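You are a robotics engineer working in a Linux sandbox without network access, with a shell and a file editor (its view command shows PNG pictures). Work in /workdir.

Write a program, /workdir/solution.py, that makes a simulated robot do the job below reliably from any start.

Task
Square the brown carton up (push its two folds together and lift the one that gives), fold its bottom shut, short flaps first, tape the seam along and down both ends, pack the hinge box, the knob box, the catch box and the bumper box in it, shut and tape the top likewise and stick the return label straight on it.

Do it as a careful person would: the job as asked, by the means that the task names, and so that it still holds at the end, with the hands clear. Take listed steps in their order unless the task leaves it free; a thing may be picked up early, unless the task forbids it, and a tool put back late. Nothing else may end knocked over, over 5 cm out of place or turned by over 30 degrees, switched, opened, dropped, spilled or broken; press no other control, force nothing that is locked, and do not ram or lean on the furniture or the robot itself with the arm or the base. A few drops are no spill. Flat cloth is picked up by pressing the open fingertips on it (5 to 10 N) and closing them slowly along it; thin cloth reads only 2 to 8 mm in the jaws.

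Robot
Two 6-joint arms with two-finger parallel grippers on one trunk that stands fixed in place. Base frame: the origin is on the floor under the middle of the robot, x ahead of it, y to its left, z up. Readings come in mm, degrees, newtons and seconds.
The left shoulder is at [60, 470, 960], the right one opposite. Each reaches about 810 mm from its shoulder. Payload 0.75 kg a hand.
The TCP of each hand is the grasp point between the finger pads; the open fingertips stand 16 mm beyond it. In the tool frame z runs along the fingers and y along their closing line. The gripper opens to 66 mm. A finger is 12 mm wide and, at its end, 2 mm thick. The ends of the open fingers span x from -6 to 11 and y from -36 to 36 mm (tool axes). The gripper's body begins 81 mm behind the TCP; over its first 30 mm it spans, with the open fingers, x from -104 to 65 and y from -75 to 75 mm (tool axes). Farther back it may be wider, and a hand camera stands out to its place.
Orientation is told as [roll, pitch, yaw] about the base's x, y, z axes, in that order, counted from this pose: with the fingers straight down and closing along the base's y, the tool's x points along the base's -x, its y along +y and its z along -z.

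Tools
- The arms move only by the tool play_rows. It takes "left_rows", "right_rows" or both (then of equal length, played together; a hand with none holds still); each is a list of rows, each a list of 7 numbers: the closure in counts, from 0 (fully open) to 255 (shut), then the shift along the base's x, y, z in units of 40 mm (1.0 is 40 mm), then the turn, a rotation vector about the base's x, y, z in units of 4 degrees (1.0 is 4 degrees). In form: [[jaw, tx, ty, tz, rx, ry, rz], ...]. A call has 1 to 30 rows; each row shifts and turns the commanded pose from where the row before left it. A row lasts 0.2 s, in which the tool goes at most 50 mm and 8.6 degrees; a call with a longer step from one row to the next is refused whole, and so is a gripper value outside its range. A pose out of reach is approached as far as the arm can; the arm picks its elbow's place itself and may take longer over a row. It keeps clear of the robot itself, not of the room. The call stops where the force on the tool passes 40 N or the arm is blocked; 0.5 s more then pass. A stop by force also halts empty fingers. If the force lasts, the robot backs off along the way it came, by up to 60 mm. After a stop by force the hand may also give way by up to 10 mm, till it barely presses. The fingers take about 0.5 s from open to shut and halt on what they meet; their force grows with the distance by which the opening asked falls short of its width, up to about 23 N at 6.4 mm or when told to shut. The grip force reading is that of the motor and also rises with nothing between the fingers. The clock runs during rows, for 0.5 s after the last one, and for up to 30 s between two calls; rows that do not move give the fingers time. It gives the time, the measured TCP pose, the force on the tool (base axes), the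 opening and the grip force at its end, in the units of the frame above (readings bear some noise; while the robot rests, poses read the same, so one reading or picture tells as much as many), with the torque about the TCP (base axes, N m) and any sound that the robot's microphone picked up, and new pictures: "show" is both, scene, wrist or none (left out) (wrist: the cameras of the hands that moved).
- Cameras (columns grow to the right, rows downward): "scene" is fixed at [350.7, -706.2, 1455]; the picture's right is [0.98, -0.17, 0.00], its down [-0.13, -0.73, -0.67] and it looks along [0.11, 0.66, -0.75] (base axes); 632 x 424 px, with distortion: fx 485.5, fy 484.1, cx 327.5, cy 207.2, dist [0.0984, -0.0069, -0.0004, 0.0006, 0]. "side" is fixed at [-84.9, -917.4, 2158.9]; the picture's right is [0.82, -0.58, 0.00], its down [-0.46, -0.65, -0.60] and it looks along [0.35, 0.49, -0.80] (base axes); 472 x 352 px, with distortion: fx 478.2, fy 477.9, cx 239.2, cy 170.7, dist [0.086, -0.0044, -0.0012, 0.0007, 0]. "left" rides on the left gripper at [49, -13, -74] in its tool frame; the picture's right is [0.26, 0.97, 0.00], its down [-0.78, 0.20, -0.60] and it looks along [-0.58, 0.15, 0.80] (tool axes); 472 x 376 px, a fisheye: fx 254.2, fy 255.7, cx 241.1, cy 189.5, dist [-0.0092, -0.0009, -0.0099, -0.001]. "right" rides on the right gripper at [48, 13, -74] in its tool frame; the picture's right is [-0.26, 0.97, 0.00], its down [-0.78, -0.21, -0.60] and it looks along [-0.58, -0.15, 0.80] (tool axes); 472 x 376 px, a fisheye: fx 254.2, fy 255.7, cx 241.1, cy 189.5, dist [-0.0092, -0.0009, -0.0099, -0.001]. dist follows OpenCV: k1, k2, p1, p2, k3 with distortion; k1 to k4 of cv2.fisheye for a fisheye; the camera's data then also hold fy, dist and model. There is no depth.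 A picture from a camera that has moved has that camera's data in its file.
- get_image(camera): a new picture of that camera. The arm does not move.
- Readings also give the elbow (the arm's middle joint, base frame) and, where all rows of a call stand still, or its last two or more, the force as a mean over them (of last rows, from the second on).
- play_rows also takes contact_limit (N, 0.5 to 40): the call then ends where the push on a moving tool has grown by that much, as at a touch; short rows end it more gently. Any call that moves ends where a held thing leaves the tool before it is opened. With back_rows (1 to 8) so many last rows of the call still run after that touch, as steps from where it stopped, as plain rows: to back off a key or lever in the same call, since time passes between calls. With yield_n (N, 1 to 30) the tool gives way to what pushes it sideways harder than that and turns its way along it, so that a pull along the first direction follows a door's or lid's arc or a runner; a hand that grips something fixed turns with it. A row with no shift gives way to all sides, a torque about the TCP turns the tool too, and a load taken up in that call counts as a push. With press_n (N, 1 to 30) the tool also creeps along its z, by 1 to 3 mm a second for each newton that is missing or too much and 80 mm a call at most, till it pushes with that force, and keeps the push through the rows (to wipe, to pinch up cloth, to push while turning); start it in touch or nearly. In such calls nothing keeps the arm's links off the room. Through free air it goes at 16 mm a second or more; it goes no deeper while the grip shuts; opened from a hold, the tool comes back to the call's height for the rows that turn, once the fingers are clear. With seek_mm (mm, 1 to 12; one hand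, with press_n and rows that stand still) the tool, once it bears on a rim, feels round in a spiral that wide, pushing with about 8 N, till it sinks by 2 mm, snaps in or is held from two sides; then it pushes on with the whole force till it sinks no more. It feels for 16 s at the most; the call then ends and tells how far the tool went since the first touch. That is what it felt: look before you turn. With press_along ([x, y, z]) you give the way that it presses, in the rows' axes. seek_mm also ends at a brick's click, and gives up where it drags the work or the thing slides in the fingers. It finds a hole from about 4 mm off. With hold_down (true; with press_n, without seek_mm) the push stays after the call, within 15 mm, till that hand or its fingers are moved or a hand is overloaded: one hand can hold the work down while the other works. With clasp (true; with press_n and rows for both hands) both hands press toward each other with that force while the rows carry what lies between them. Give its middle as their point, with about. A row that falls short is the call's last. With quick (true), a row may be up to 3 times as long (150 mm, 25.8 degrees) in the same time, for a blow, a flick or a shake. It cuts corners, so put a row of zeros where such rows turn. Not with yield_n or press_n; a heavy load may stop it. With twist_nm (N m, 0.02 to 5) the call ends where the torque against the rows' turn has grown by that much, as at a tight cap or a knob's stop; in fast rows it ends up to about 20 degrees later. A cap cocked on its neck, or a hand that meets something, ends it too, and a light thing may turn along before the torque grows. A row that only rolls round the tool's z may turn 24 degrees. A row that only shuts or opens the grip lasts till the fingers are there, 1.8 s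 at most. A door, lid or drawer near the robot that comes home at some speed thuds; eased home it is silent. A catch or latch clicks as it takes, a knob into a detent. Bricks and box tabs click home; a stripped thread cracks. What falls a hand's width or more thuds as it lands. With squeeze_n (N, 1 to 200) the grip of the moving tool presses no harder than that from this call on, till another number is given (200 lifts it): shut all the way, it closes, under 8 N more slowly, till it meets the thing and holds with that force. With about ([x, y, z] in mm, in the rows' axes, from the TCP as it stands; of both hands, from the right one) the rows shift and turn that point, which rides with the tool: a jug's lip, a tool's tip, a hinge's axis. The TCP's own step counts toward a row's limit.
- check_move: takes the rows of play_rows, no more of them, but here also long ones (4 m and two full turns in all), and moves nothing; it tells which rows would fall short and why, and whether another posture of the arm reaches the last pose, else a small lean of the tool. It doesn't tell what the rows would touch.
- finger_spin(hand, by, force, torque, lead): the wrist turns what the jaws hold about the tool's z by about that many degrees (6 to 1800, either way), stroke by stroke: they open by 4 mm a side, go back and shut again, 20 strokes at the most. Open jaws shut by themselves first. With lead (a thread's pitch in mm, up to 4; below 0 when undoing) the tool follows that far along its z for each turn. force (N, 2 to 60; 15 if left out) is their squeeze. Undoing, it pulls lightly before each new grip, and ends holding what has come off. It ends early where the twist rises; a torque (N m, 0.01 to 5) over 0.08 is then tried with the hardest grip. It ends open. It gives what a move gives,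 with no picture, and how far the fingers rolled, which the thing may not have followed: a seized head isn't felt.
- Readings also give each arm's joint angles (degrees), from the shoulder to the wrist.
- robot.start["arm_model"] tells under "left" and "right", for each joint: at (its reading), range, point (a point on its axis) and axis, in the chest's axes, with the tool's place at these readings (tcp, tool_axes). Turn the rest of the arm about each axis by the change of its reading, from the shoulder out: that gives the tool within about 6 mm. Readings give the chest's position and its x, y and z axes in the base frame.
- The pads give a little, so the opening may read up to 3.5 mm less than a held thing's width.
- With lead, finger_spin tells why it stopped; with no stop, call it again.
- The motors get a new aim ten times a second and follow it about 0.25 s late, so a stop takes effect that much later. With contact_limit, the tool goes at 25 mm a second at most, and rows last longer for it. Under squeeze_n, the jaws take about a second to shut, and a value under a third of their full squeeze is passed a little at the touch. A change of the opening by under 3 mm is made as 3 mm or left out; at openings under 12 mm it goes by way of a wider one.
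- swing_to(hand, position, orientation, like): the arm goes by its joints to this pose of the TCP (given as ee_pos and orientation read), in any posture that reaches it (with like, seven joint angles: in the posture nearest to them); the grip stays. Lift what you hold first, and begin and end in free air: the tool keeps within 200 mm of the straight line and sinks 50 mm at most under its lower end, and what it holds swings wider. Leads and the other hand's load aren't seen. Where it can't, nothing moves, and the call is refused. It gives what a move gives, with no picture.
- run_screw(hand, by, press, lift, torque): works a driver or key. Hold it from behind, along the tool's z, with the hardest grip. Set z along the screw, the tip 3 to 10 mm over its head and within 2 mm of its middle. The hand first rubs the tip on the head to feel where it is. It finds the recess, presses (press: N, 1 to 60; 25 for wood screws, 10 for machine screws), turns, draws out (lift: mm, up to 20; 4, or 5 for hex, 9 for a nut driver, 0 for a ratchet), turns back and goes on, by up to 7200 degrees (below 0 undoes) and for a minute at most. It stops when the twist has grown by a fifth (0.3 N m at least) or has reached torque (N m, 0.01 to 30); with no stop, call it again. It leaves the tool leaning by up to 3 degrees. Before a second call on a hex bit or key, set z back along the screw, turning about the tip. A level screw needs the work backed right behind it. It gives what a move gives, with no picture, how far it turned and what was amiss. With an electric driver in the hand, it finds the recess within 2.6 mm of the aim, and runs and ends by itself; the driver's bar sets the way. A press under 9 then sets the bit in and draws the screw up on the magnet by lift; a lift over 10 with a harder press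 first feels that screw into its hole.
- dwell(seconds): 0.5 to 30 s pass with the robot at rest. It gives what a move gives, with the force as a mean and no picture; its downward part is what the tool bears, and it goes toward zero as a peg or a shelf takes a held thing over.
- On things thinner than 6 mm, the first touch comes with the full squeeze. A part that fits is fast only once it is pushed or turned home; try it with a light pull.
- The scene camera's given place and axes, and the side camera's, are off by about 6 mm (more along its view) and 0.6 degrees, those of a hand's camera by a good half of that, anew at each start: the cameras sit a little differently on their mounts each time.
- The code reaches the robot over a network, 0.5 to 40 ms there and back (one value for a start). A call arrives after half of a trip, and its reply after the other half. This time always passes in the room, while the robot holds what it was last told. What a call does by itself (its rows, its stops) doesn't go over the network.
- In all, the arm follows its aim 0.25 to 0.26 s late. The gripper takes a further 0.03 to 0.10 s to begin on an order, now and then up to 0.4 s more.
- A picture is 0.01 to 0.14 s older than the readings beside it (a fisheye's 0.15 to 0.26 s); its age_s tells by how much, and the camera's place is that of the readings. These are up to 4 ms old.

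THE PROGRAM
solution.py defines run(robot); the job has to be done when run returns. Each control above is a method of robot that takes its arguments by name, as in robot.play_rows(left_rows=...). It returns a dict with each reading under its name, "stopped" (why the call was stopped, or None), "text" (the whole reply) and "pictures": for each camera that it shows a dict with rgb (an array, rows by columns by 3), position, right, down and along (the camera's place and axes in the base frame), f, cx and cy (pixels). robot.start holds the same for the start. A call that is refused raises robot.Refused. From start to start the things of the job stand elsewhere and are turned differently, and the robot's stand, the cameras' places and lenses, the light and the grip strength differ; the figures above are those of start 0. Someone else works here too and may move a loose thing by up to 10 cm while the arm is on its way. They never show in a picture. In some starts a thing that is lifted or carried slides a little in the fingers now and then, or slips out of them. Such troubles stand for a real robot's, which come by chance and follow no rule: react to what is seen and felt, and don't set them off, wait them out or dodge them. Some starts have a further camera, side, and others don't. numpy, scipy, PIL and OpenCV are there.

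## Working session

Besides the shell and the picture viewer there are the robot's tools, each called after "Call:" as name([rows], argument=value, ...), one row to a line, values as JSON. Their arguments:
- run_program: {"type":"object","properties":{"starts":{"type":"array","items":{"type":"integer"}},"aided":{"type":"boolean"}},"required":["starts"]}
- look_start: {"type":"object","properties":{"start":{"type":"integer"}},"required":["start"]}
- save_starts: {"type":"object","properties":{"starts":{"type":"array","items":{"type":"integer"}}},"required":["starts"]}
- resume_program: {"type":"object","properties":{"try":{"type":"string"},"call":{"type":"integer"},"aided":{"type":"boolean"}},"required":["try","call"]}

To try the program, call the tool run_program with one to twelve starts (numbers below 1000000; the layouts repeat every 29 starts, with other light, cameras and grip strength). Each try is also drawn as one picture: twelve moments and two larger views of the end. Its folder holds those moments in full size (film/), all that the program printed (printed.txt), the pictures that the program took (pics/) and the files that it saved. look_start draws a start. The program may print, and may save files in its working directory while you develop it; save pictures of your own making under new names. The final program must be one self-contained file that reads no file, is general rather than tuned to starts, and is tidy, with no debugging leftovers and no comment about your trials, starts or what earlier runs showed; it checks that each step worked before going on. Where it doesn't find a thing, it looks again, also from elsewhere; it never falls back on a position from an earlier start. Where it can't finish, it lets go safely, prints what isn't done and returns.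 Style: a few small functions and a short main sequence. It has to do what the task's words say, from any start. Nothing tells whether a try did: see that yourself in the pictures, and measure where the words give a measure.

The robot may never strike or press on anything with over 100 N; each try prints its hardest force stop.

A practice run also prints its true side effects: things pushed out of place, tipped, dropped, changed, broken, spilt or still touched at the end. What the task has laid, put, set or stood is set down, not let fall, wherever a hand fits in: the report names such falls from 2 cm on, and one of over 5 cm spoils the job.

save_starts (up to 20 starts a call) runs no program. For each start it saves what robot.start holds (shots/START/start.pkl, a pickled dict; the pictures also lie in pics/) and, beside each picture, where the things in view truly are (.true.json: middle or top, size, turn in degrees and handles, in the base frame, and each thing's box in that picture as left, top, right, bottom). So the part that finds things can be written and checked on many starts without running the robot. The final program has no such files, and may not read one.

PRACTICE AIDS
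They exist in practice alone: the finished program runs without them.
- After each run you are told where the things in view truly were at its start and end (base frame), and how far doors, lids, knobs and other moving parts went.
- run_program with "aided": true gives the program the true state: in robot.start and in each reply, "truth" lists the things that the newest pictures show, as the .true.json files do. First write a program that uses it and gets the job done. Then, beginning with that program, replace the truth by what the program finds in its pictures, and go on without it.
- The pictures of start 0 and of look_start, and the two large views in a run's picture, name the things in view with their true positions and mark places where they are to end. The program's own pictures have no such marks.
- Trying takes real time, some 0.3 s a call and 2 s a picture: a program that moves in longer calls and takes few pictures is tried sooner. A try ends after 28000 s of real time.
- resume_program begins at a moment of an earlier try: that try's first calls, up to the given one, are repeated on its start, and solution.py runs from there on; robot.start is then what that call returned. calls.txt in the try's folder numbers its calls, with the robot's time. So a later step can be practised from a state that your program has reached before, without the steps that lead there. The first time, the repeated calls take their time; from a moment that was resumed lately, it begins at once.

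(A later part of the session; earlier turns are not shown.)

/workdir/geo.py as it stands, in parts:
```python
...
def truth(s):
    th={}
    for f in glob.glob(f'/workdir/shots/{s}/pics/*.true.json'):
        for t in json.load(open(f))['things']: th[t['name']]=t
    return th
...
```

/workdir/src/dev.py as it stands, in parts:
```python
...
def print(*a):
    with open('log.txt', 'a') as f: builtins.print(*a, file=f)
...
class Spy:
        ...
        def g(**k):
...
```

View /workdir/v/b.png

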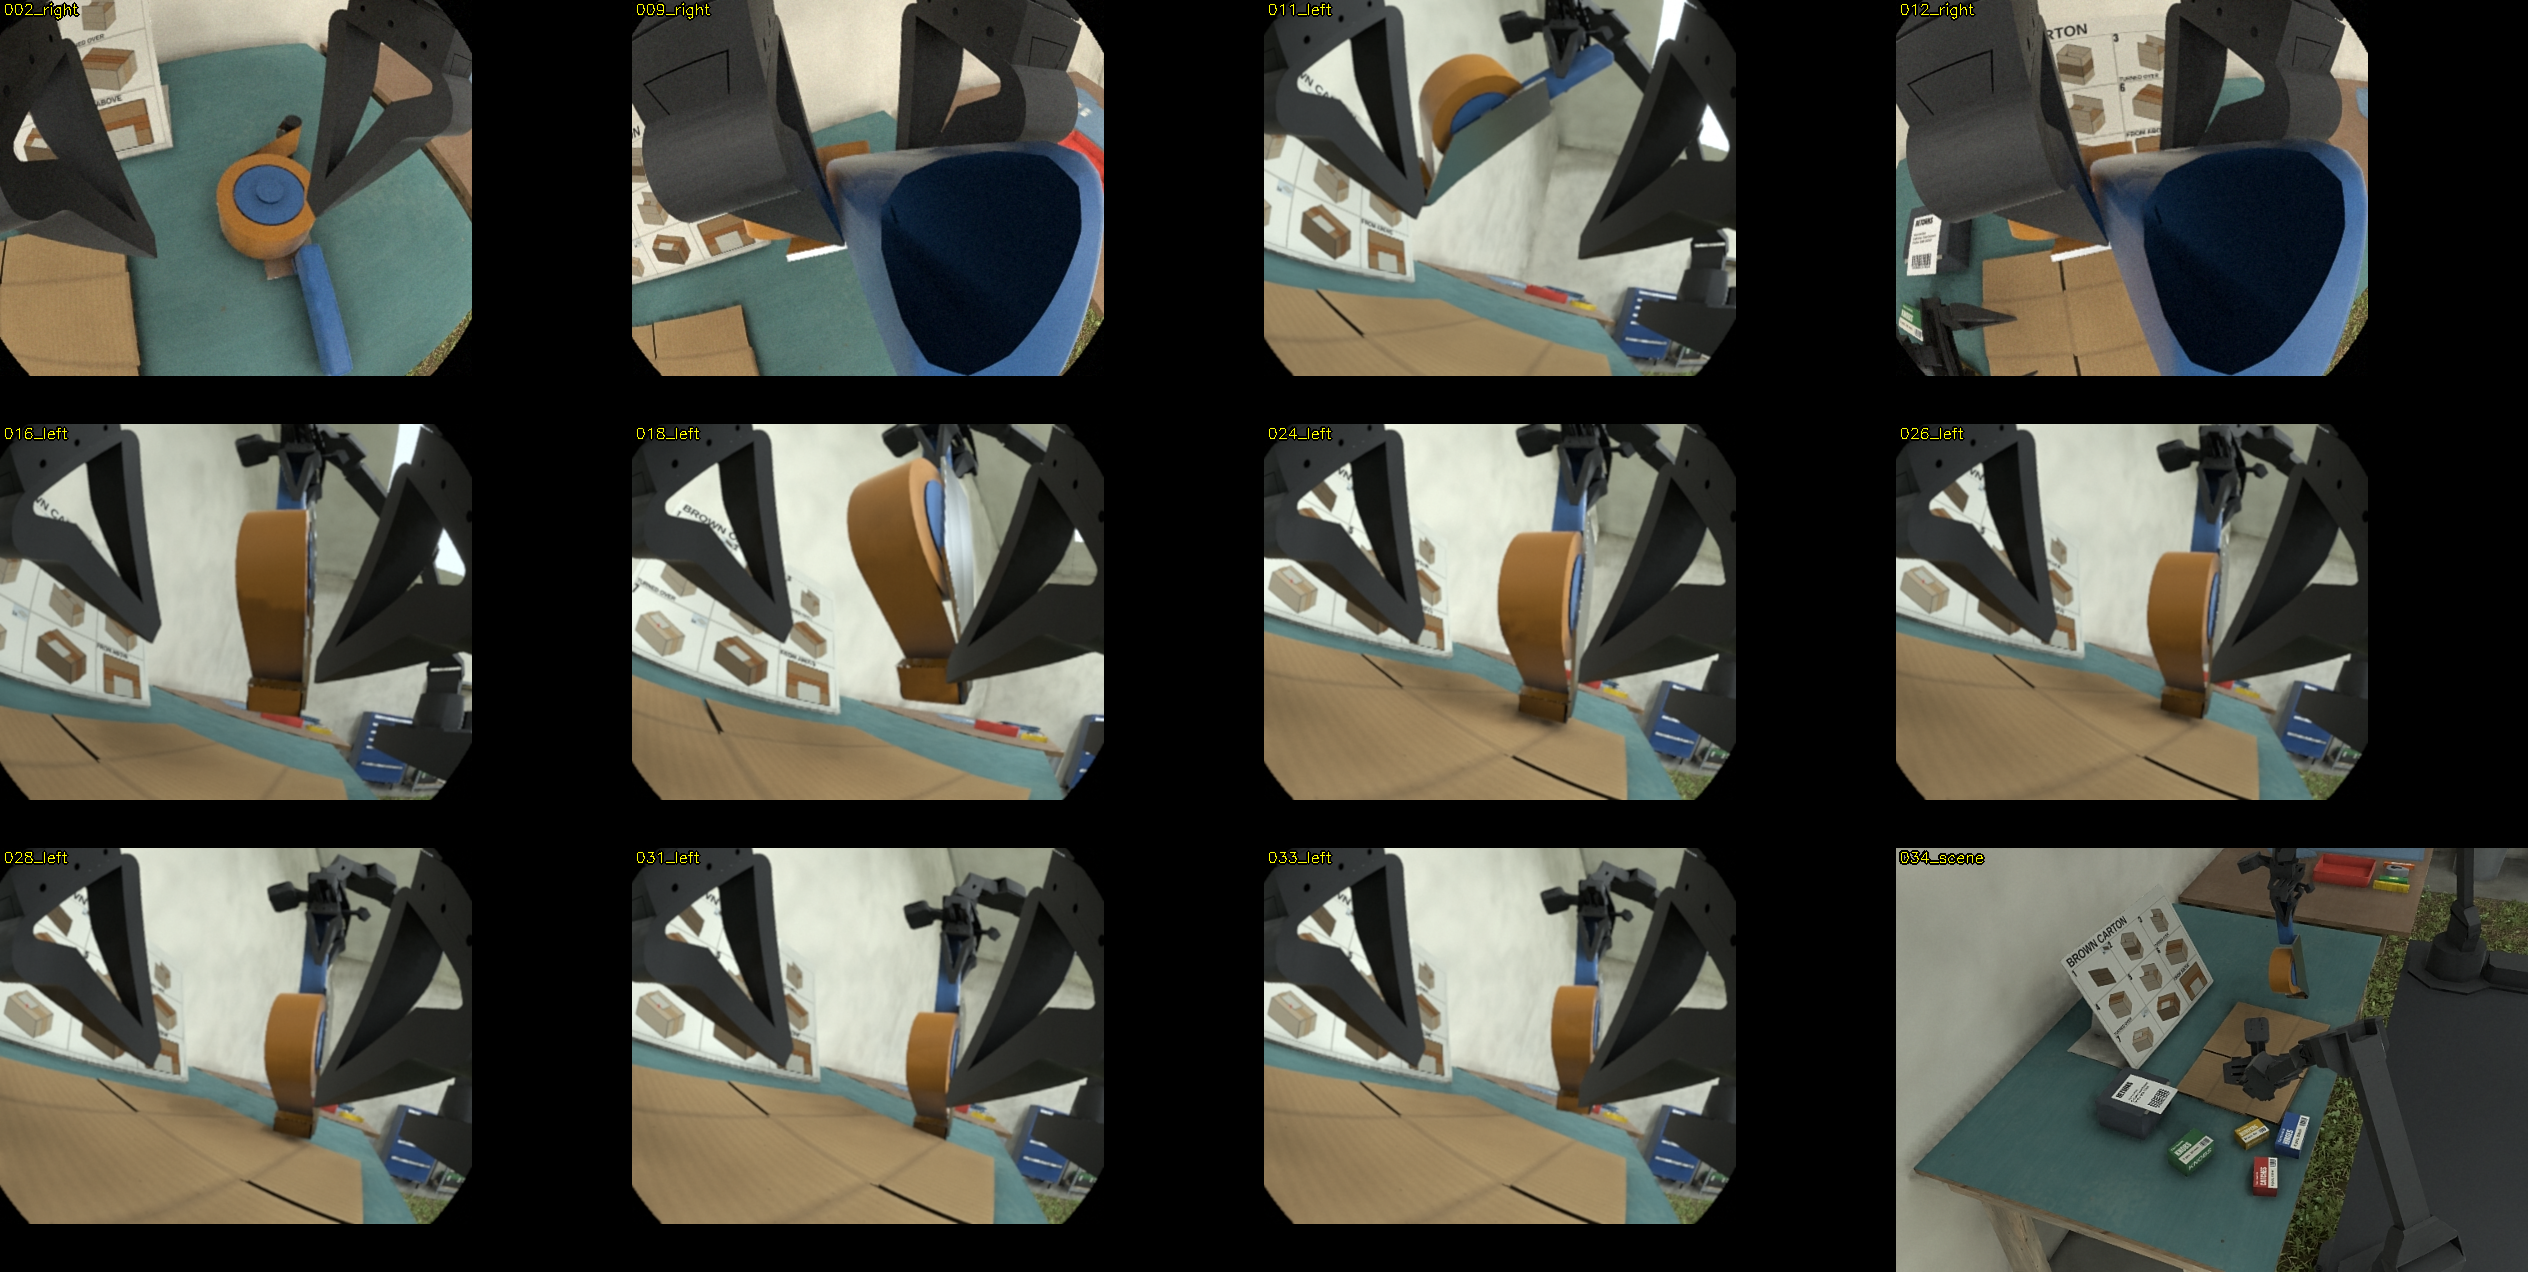

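View /workdir/v/a.png

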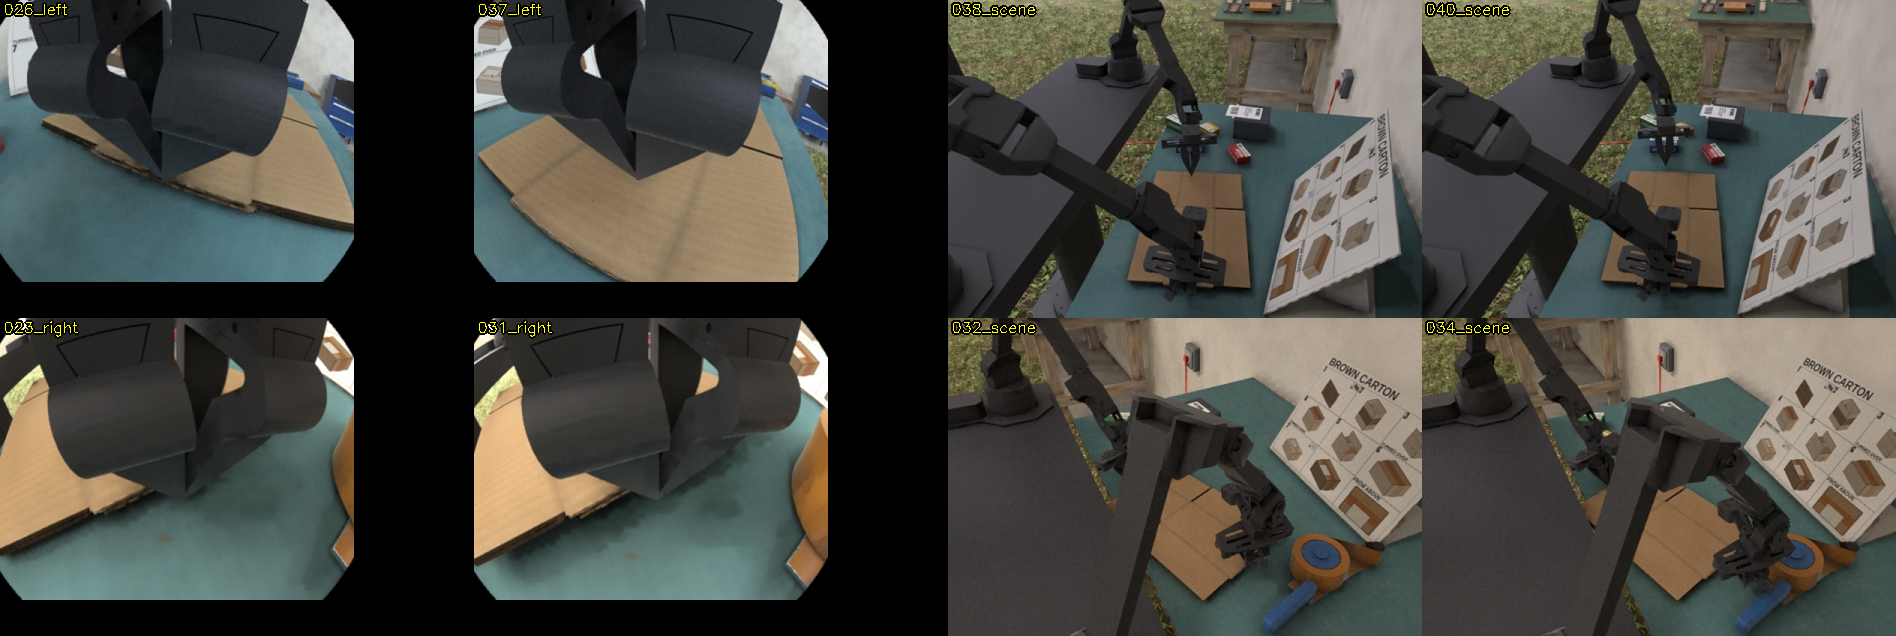

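```bash
cd /workdir && cat exp/e1.py; cat runs/009_start14/files/log.txt 2>/dev/null || find runs/009_start14 -name log.txt | xargs cat; ls runs/009_start14 runs/009_start14/pics; cat geo.py
python3 - <<'E'
import cv2,numpy as np
P='runs/009_start14/pics/'
ims=[]
for n,(x0,y0,x1,y1) in [('011_left',(140,30,380,230)),('016_left',(190,150,370,300)),('018_left',(210,150,390,300)),('024_left',(200,170,380,320))]:
    im=cv2.rotate(cv2.imread(P+n+'.png'),cv2.ROTATE_180)[y0:y1,x0:x1]
    ims.append(cv2.resize(im,(720,600),interpolation=cv2.INTER_CUBIC))
cv2.imwrite('v/a.png',np.vstack([np.hstack(ims[:2]),np.hstack(ims[2:])]))
E
```

```text
def setup(rig,tl,tr):
    L,R=rig.left,rig.right
    c,u,v=flat_frame(truth(rig))
    au=bearing(u)
    RL=tool(au+10,tl); RR=tool(au+180-10,tr)
    lf=c-185*u; rf=c+185*u
    rig.move(left=at_tip(lf-12*u+80*UP,RL,SHUT),right=at_tip(rf+14*u+80*UP,RR,SHUT))
    rig.move(left=at_tip(lf-12*u+10*UP,RL),right=at_tip(rf+14*u+4*UP,RR))
    feel(rig,L,-UP,24,3); feel(rig,R,-UP,24,3); log(rig,'felt')
    return c,u,v,lf,rf,RL,RR
def sq_left(rig):
    L,R=rig.left,rig.right
    c,u,v,lf,rf,RL,RR=setup(rig,25,10)
    z=hover(rig,L); log(rig,'hover')
    for k in range(5):
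        rig.shift(L,9*u+(z+2-L.p[2])*UP,speed=40); log(rig,f'in{k}')
    snap(rig,'left')
    for k in range(8):
        if rig.shift(L,5*u+4*UP,speed=30): break
        log(rig,f'p{k}')
    snap(rig,'left','scene'); log(rig)
    rig.shift(L,-60*u,speed=60,rest=5); snap(rig); log(rig,'rel')
def sq_right(rig):
    L,R=rig.left,rig.right
    c,u,v,lf,rf,RL,RR=setup(rig,20,10)
    z=hover(rig,R); log(rig,'hover')
    for k in range(5):
        rig.shift(R,-11*u+(z+2-R.p[2])*UP,speed=40); log(rig,f'in{k}')
    snap(rig,'right')
    rig.shift(R,20*UP,speed=30);log(rig,'up')
    for n in (10,15,20,25,30):
        if rig.move(right=(R.aim,RR),rest=8,press_n=n,press_along=list(-u),hold_down=True): break
        log(rig,f'n{n}')
        if truth(rig).get('left wall',{}).get('now',0)>5: break
    snap(rig,'right','scene'); log(rig)
    rig.shift(R,60*u,speed=60,rest=5); snap(rig); log(rig,'rel')
def gun(rig):
    L,R=rig.left,rig.right
    c,u,v=flat_frame(truth(rig))
    rig.move(right=(vec(430,-380,930),tool(0,0))); snap(rig,'right')
    g=truth(rig)['blue tape gun']; a=g['yaw']; ex=heading(a); ey=heading(a+90)
    h=vec(*g['centre'])-70*ex-17*ey
    RR=tool(a,10)
    rig.move(right=(h+100*UP,RR),left=(vec(380,150,950),tool(-60,60)))
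    rig.move(right=(h-8*UP,RR),speed=80); log(rig,'down','r',['blue tape gun'])
    rig.grip(R,SHUT)
    rig.move(right=[(h+200*UP+40*ex,RR),(h+300*UP+20*ex,RR)],speed=120); snap(rig,'right'); log(rig,'up','r',[]); gunpose(rig)
    p=c+60*u
    RR=tool(0,0)
    rig.move(right=(vec(p[0],p[1],1060),RR),left=(vec(p[0]-30,p[1]+140,850),tool(-80,70)),rest=10); snap(rig,'left','right'); log(rig,'show'); gunpose(rig)
    rig.move(right=(R.aim,RR),squeeze_n=7,rest=15); gunpose(rig)
    rig.move(right=(R.aim,RR),squeeze_n=200,rest=5); gunpose(rig); snap(rig,'left')
    rig.move(left=(vec(p[0]-70,p[1]+70,850),tool(-45,70))); snap(rig,'left'); gunpose(rig)
    rig.move(left=(vec(p[0]-60,p[1]+130,830),tool(-60,60)))
    rig.move(right=(vec(p[0],p[1],995),RR),speed=80); log(rig,'low','r',[]); gunpose(rig)
    feel(rig,R,-UP,50,5); snap(rig,'left'); log(rig,'felt','r',[]); gunpose(rig)
    for k in range(3):
        rig.shift(R,-40*heading(90),speed=50); snap(rig,'left'); log(rig,'drag','r'); gunpose(rig)
    rig.shift(R,50*UP,speed=50); snap(rig,'left','scene'); log(rig,'lift','r'); gunpose(rig)
def run(robot):
    rig=Rig(Spy(robot))
    {15:sq_left,22:sq_right,14:gun}[layout(rig)](rig)
[down] #4 r: tip 406,-449,757 e 0,0,12 F 1,-0,2 w66 | lw=2 carton:458,-8,742 y-94 inside:413,-4,818 y-94 pe gun:475,-443,769 y-9
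[up] #7 r: tip 426,-453,1042 e 1,-1,-11 F 2,-1,-8 w22 |
   gun ('485,-445,1011', -10.0, 38, '409,-450,1068', '892,1130')
[show] #10 l: tip 417,-13,841 e -3,3,-3 F -3,3,3 w66 | r: tip 448,-142,1042 e 1,1,-2 F -8,-7,-8 w22 | lw=2 carton:458,-8,742 y-94 inside:413,-4,818 y-94
   gun ('498,-123,1001', -1.0, 47, '434,-140,1069', '867,1134')
   gun ('441,-121,972', 173.0, 98, '454,-140,1064', '815,1129')
   gun ('441,-120,973', 171.0, 98, '454,-140,1065', '816,1130')
  #14 left hand out of reach, approached as far as the arm can row 4 (row 4: joint 4, 6 at its end (1 is at the shoulder); short by 15.0 mm and 7.0 degrees)
   gun ('441,-120,973', 171.0, 98, '454,-140,1065', '816,1131')
[low] #17 r: tip 448,-143,974 e 1,-0,-5 F 8,7,2 w22 |
   gun ('439,-123,905', 176.0, 99, '454,-141,997', '748,1061')
[felt] #20 r: tip 448,-142,974 e 1,-0,5 F 5,6,10 w22 |
   gun ('440,-122,905', 176.0, 99, '454,-140,997', '748,1061')
[drag] #22 r: tip 446,-180,973 e -1,2,4 F 6,5,8 w22 | lw=2 carton:458,-8,746 y-94 t2 inside:413,-7,822 y-94
   gun ('439,-160,904', 176.0, 99, '453,-178,996', '747,1060')
[drag] #24 r: tip 447,-220,971 e -0,2,2 F 6,6,6 w22 | lw=2 carton:458,-8,746 y-94 t2 inside:413,-7,822 y-94
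   gun ('439,-201,902', 177.0, 99, '453,-219,994', '746,1058')
[drag] #26 r: tip 446,-261,963 e -1,1,-6 F 8,4,-0 w22 | lw=2 carton:458,-8,742 y-94 inside:413,-4,818 y-94
   gun ('438,-242,894', 180.0, 100, '453,-259,986', '737,1050')
[lift] #29 r: tip 447,-263,1006 e 1,-0,-13 F 1,0,-8 w22 | lw=2 carton:458,-8,742 y-94 inside:413,-4,818 y-94
   gun ('438,-244,937', -178.0, 101, '454,-261,1029', '780,1094')
runs/009_start14:
calls.txt
film
film.png
log.txt
pics
printed.txt
solution.py
truth.jsonl

runs/009_start14/pics:
000_left.json
000_left.png
000_right.json
000_right.png
000_scene.json
000_scene.png
000_side.json
000_side.png
002_right.json
002_right.png
009_right.json
009_right.png
011_left.json
011_left.png
012_right.json
012_right.png
016_left.json
016_left.png
018_left.json
018_left.png
024_left.json
024_left.png
026_left.json
026_left.png
028_left.json
028_left.png
031_left.json
031_left.png
033_left.json
033_left.png
034_scene.json
034_scene.png
import numpy as np, cv2, pickle, json, glob
from scipy.spatial.transform import Rotation as Rot
def project(c,P):
    P=np.asarray(P,float); d=P-np.asarray(c['position'])
    X=d@np.asarray(c['right']);Y=d@np.asarray(c['down']);Z=d@np.asarray(c['along'])
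    k=c['dist']
    if c['model']=='fisheye':
        r=np.hypot(X,Y)+1e-9; t=np.arctan2(r,Z); t2=t*t
        s=t*(1+t2*(k[0]+t2*(k[1]+t2*(k[2]+t2*k[3]))))/r
        x,y=X*s,Y*s; bad=t>1.25
    else:
        x,y=X/Z,Y/Z; r2=x*x+y*y; g=1+r2*(k[0]+r2*(k[1]+r2*k[4])); bad=(Z<=0)|(r2>1.5)
        x,y=x*g+2*k[2]*x*y+k[3]*(r2+2*x*x),y*g+k[2]*(r2+2*y*y)+2*k[3]*x*y
    uv=np.stack([c['f']*x+c['cx'],c['fy']*y+c['cy']],-1); uv[bad]=-1e4
    return uv
def topview(c,z=740,x=(150,950),y=(-850,550),s=2.):
    xs=np.arange(x[1],x[0],-s);ys=np.arange(y[1],y[0],-s)
    X,Y=np.meshgrid(xs,ys,indexing='ij')
    uv=project(c,np.stack([X,Y,X*0+z],-1)).astype(np.float32)
    return cv2.remap(c['rgb'],uv[...,0],uv[...,1],cv2.INTER_LINEAR)
def start(s): return pickle.load(open(f'/workdir/shots/{s}/start.pkl','rb'))
def truth(s):
    th={}
    for f in glob.glob(f'/workdir/shots/{s}/pics/*.true.json'):
        for t in json.load(open(f))['things']: th[t['name']]=t
    return th
def loadpic(f):
    c=json.load(open(f[:-4]+'.json')); c['rgb']=cv2.imread(f)[:,:,::-1].copy(); return c
```

View /workdir/v/a.png

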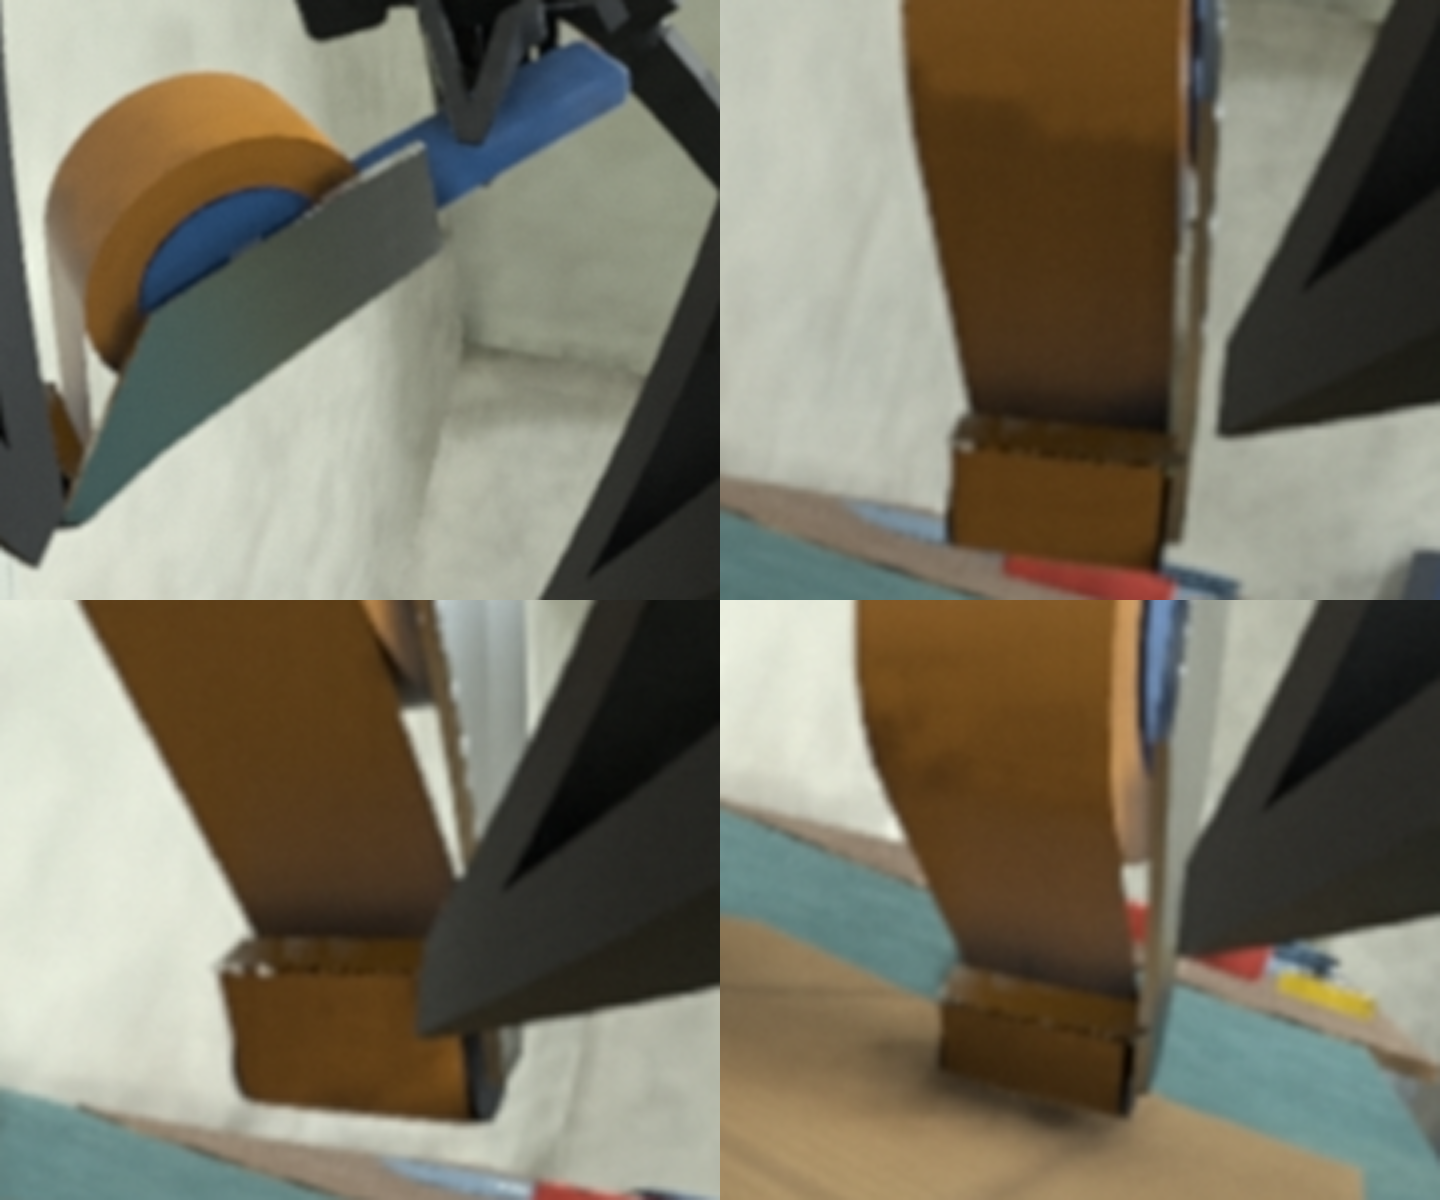

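```bash
cd /workdir && python3 - <<'E'
import geo,json
T=geo.truth(15)
for n,t in T.items():
    if 'carton' in n or 'label' in n: print(json.dumps({k:v for k,v in t.items() if k not in('box',)}))
E
python3 - <<'E'
import cv2,numpy as np
ims=[]
for n,(x0,y0,x1,y1) in [('runs/009_start15/pics/026_left',(30,130,250,290)),('runs/009_start15/pics/026_left',(250,180,470,340)),('runs/009_start22/pics/023_right',(0,190,220,350)),('runs/009_start14/pics/033_left',(150,215,370,375))]:
    im=cv2.rotate(cv2.imread('/workdir/'+n+'.png'),cv2.ROTATE_180)[y0:y1,x0:x1]
    ims.append(cv2.resize(im,None,fx=4,fy=4,interpolation=cv2.INTER_CUBIC))
cv2.imwrite('/workdir/v/a.png',np.vstack([np.hstack(ims[:2]),np.hstack(ims[2:])]))
E
```

```text
{"name": "brown carton", "centre": [428.0, -33.0, 742.0], "size": [220.0, 101.0, 4.0], "yaw": -80.0, "tilt": 0, "foot_top_z": [740.0, 743.0]}
{"name": "brown carton inside", "top": [384.0, -40.0, 818.0], "size": [208.0, 138.0], "yaw": -80.0}
{"name": "return label", "centre": [530.0, 322.0, 815.0], "size": [76.0, 114.0, 0.0], "yaw": -93.0, "tilt": 0, "foot_top_z": [814.0, 816.0]}
{"name": "brown carton front bottom flap", "centre": [340.0, -48.0, 742.0], "handles": [[305.0, -18.0, 742.0]], "moves": "turns", "axis": [-0.17, 0.98, 0.0], "pivot": [378.0, -41.0, 742.0], "now": 0.0, "shut_open": [90.0, 0.0]}
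{"name": "brown carton left bottom flap", "centre": [338.0, -13.0, 748.0], "handles": [[313.0, -42.0, 749.0]], "moves": "turns", "axis": [0.17, -0.98, 0.03], "pivot": [375.0, -6.0, 748.0], "now": 0.0, "shut_open": [90.0, 0.0]}
{"name": "brown carton back bottom flap", "centre": [366.0, -196.0, 751.0], "handles": [[343.0, -236.0, 751.0]], "moves": "turns", "axis": [0.17, -0.98, 0.0], "pivot": [404.0, -189.0, 751.0], "now": 0.0, "shut_open": [90.0, 0.0]}
{"name": "brown carton left wall", "centre": [421.0, 2.0, 748.0], "moves": "turns", "axis": [-0.98, -0.17, 0.0], "pivot": [435.0, -72.0, 749.0], "now": 2.0, "shut_open": [90.0, 0.0]}
{"name": "brown carton back wall", "centre": [454.0, -180.0, 751.0], "moves": "turns", "axis": [-0.98, -0.17, 0.0], "pivot": [473.0, -289.0, 749.0], "now": 178.0, "shut_open": [90.0, 0.0]}
{"name": "brown carton right bottom flap", "centre": [376.0, -230.0, 744.0], "handles": [[343.0, -211.0, 744.0]], "moves": "turns", "axis": [-0.17, 0.98, -0.03], "pivot": [414.0, -223.0, 744.0], "now": -0.0, "shut_open": [90.0, 0.0]}
{"name": "brown carton right wall", "centre": [460.0, -215.0, 744.0], "moves": "turns", "axis": [-0.98, -0.17, 0.0], "pivot": [447.0, -141.0, 743.0], "now": 2.0, "shut_open": [90.0, 0.0]}
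{"name": "label feeder", "centre": [556.0, 320.0, 777.0], "size": [120.0, 118.0, 75.0], "yaw": -93.0, "tilt": 0, "foot_top_z": [740.0, 815.0]}
{"name": "brown carton left top flap", "centre": [505.0, 17.0, 748.0], "handles": [[534.0, 22.0, 748.0]], "moves": "turns", "axis": [-0.17, 0.98, -0.03], "pivot": [468.0, 10.0, 748.0], "now": 0.0, "shut_open": [90.0, 0.0]}
```

View /workdir/v/a.png

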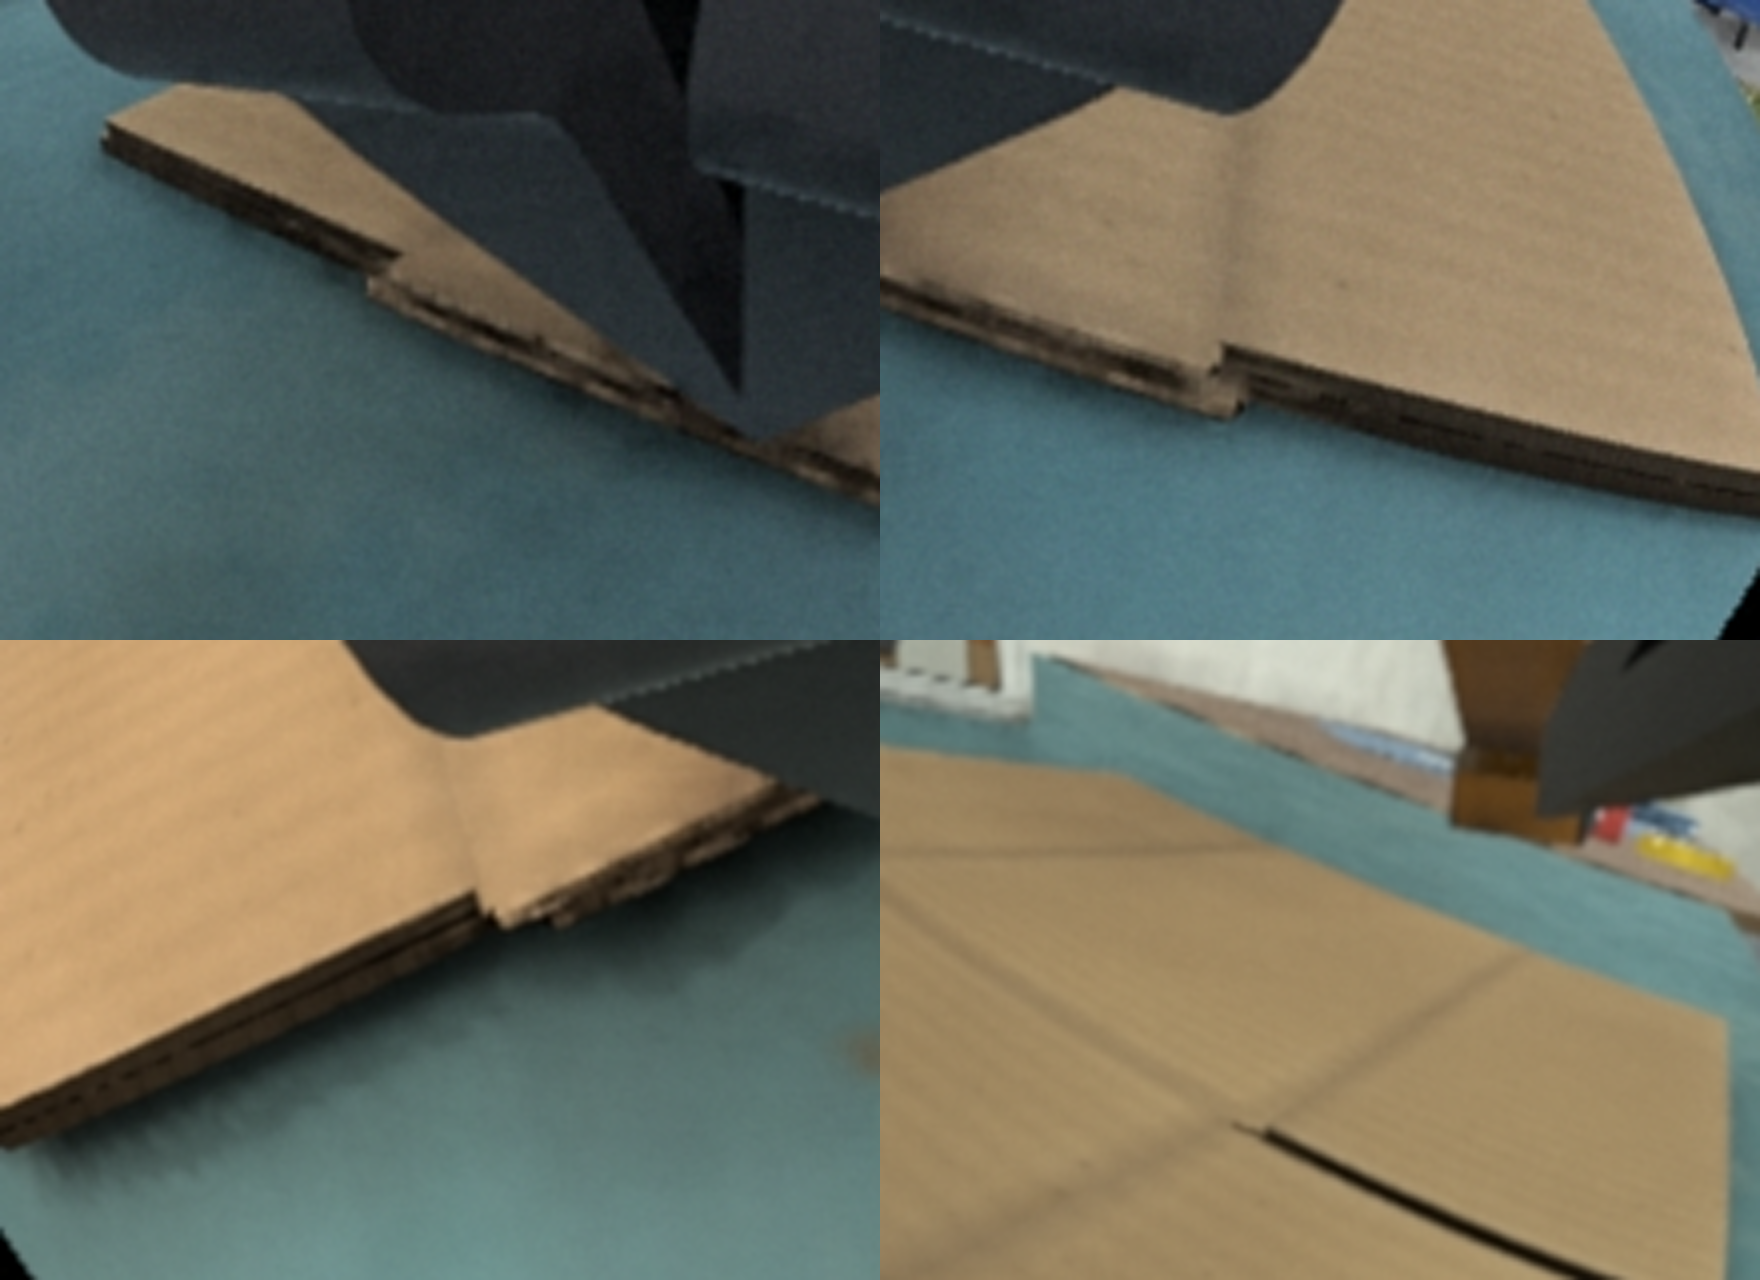

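```bash
cd /workdir && python3 - <<'E'
import geo,numpy as np
for s in range(29):
    T=geo.truth(s); 
    try:
        c=T['brown carton']; f=T['label feeder']; g=T['blue tape gun']
    except KeyError as e: print(s,'miss',e); continue
    a=np.radians(c['yaw']); u=np.array([np.cos(a),np.sin(a)]); rf=np.array(c['centre'][:2])+260*u; lf=rf-370*u
    rad=np.degrees(np.arctan2(rf[1]+470,rf[0]-60))
    print(s,'c',c['centre'][:2],c['yaw'],'rf',rf.round(),'lf',lf.round(),'off',round(c['yaw']+180-rad),'feed',f['centre'][:2],f['yaw'],'gun',g['centre'][:2],g['yaw'],'boxes',[tuple(int(x) for x in t['centre'][:2]) for n,t in T.items() if n.endswith('box')])
E
```

```text
0 miss 'blue tape gun'
1 miss 'label feeder'
2 miss 'brown carton'
3 miss 'blue tape gun'
4 miss 'label feeder'
5 miss 'blue tape gun'
6 miss 'blue tape gun'
7 miss 'brown carton'
8 miss 'label feeder'
9 miss 'brown carton'
10 miss 'label feeder'
11 miss 'blue tape gun'
12 miss 'brown carton'
13 miss 'label feeder'
14 miss 'blue tape gun'
15 miss 'blue tape gun'
16 miss 'label feeder'
17 miss 'label feeder'
18 miss 'label feeder'
19 miss 'label feeder'
20 miss 'brown carton'
21 miss 'label feeder'
22 miss 'blue tape gun'
23 miss 'blue tape gun'
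24 miss 'blue tape gun'
25 miss 'brown carton'
26 miss 'label feeder'
27 miss 'blue tape gun'
28 miss 'label feeder'
```

```bash
cd /workdir && cat > t_lay.py <<'E'
import geo,numpy as np
for s in range(29):
    T=geo.truth(s); 
    b=T.get('brown carton back wall')
    if b is None: print(s,list(T)); continue
    a=np.array(b['axis']); u=np.cross([0,0,1],a)[:2]; u/=np.linalg.norm(u)
    if u[1]>0:u=-u
    rf=np.array(b['centre'][:2])+110*u; lf=rf-370*u; yaw=np.degrees(np.arctan2(u[1],u[0]))
    rad=np.degrees(np.arctan2(rf[1]+470,rf[0]-60))
    g=lambda n:(tuple(int(x) for x in T[n]['centre'][:2]),int(T[n]['yaw'])) if n in T else None
    print(s,round(yaw),'rf',rf.round(),'lf',lf.round(),'off',round(yaw+180-rad),'F',g('label feeder'),'G',g('blue tape gun'),'B',[tuple(int(x) for x in t['centre'][:2]) for n,t in T.items() if n.endswith('box')])
E
python3 t_lay.py
```

```text
0 -74 rf [ 499. -392.] lf [395. -36.] off 96 F ((689, 210), -70) G None B [(485, 105), (460, 200), (572, -20), (546, 325)]
1 -90 rf [ 450. -395.] lf [450. -25.] off 79 F None G None B [(319, 89), (313, 219), (469, 25), (478, 203)]
2 -95 rf [ 379. -480.] lf [ 412. -111.] off 87 F None G ((533, -604), 3) B [(336, 65), (540, 119), (494, -44), (374, -51)]
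3 -90 rf [ 450. -395.] lf [450. -25.] off 79 F ((596, 155), -90) G None B [(304, 26), (441, 60), (573, 20), (307, 229)]
4 -81 rf [ 464. -458.] lf [405. -92.] off 97 F None G None B [(344, 6), (459, 131), (465, -20), (576, -27)]
5 -83 rf [ 465. -544.] lf [ 421. -177.] off 107 F ((561, 50), -90) G None B [(326, -13), (405, 160), (443, -32), (586, -101)]
6 -80 rf [ 541. -333.] lf [474.  31.] off 85 F ((663, 268), -75) G None B [(391, 192), (530, 343), (477, 127), (597, 144)]
7 -93 rf [ 386. -443.] lf [404. -73.] off 82 F None G None B [(379, 216), (398, 9), (492, 56), (324, 121)]
8 -65 rf [ 483. -387.] lf [328. -51.] off 104 F None G None B [(313, 222), (487, 284), (561, -43), (510, 140)]
9 -114 rf [ 340. -508.] lf [ 492. -171.] off 74 F None G None B [(611, -68), (355, -51), (462, 58), (452, -29)]
10 -77 rf [ 530. -498.] lf [ 445. -138.] off 107 F None G ((495, -673), 20) B [(306, 23), (341, 195), (407, 23), (451, -78)]
11 -96 rf [ 482. -435.] lf [523. -68.] off 79 F ((605, 151), -68) G None B [(353, 87), (451, 185), (472, 20), (323, -9)]
12 -108 rf [ 404. -400.] lf [515. -47.] off 61 F ((654, 134), -104) G None B [(479, 29), (361, 195), (299, -64), (453, 179)]
13 -89 rf [ 523. -480.] lf [ 516. -110.] off 92 F None G None B [(498, 28), (372, 156), (396, 14), (597, 49)]
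14 -95 rf [ 437. -267.] lf [467. 102.] off 57 F ((636, 181), -94) G None B [(306, 136), (482, 251), (328, 253), (385, 160)]
15 -80 rf [ 473. -288.] lf [410.  76.] off 76 F ((556, 320), -93) G None B [(375, 179), (308, 296), (534, 162), (419, 286)]
16 -68 rf [ 462. -555.] lf [ 321. -213.] off 124 F None G None B [(572, -130), (420, -51), (406, 128), (292, -99)]
17 -67 rf [ 486. -354.] lf [338. -15.] off 98 F None G None B [(353, 106), (459, 246), (485, 104), (609, 89)]
18 -70 rf [ 509. -363.] lf [380. -16.] off 97 F None G None B [(345, 168), (524, 306), (461, 153), (405, 70)]
19 -54 rf [ 608. -380.] lf [390. -81.] off 117 F None G None B [(547, 23), (399, 52), (496, 230), (526, 116)]
20 -90 rf [ 500. -395.] lf [500. -25.] off 80 F ((646, 155), -90) G None B [(400, 75), (371, 194), (525, 44), (507, 203)]
21 -78 rf [ 470. -406.] lf [393. -44.] off 93 F None G None B [(333, 44), (344, 241), (474, 77), (453, 182)]
22 -74 rf [ 392. -291.] lf [288.  65.] off 78 F ((549, 257), -84) G None B [(409, 166), (333, 383), (531, 121), (350, 277)]
23 -88 rf [ 499. -370.] lf [488.  -0.] off 79 F ((596, 144), -81) G None B [(374, 48), (365, 218), (482, 92), (462, 191)]
24 -62 rf [ 584. -341.] lf [410. -15.] off 104 F ((599, 147), -63) G None B [(338, 108), (375, 237), (458, 134), (476, 239)]
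25 -103 rf [ 473. -426.] lf [558. -66.] off 71 F ((614, 51), -119) G None B [(416, 255), (375, 108), (350, -179), (386, 3)]
26 -70 rf [ 471. -474.] lf [ 346. -127.] off 111 F None G None B [(307, 232), (307, 79), (443, 84), (405, -35)]
27 -80 rf [ 500. -307.] lf [437.  57.] off 79 F ((694, 186), -90) G None B [(383, 134), (572, 221), (533, 123), (485, 248)]
28 -86 rf [ 484. -498.] lf [ 458. -129.] off 98 F None G ((565, -587), 21) B [(407, -44), (358, 110), (516, -46), (503, 102)]
```

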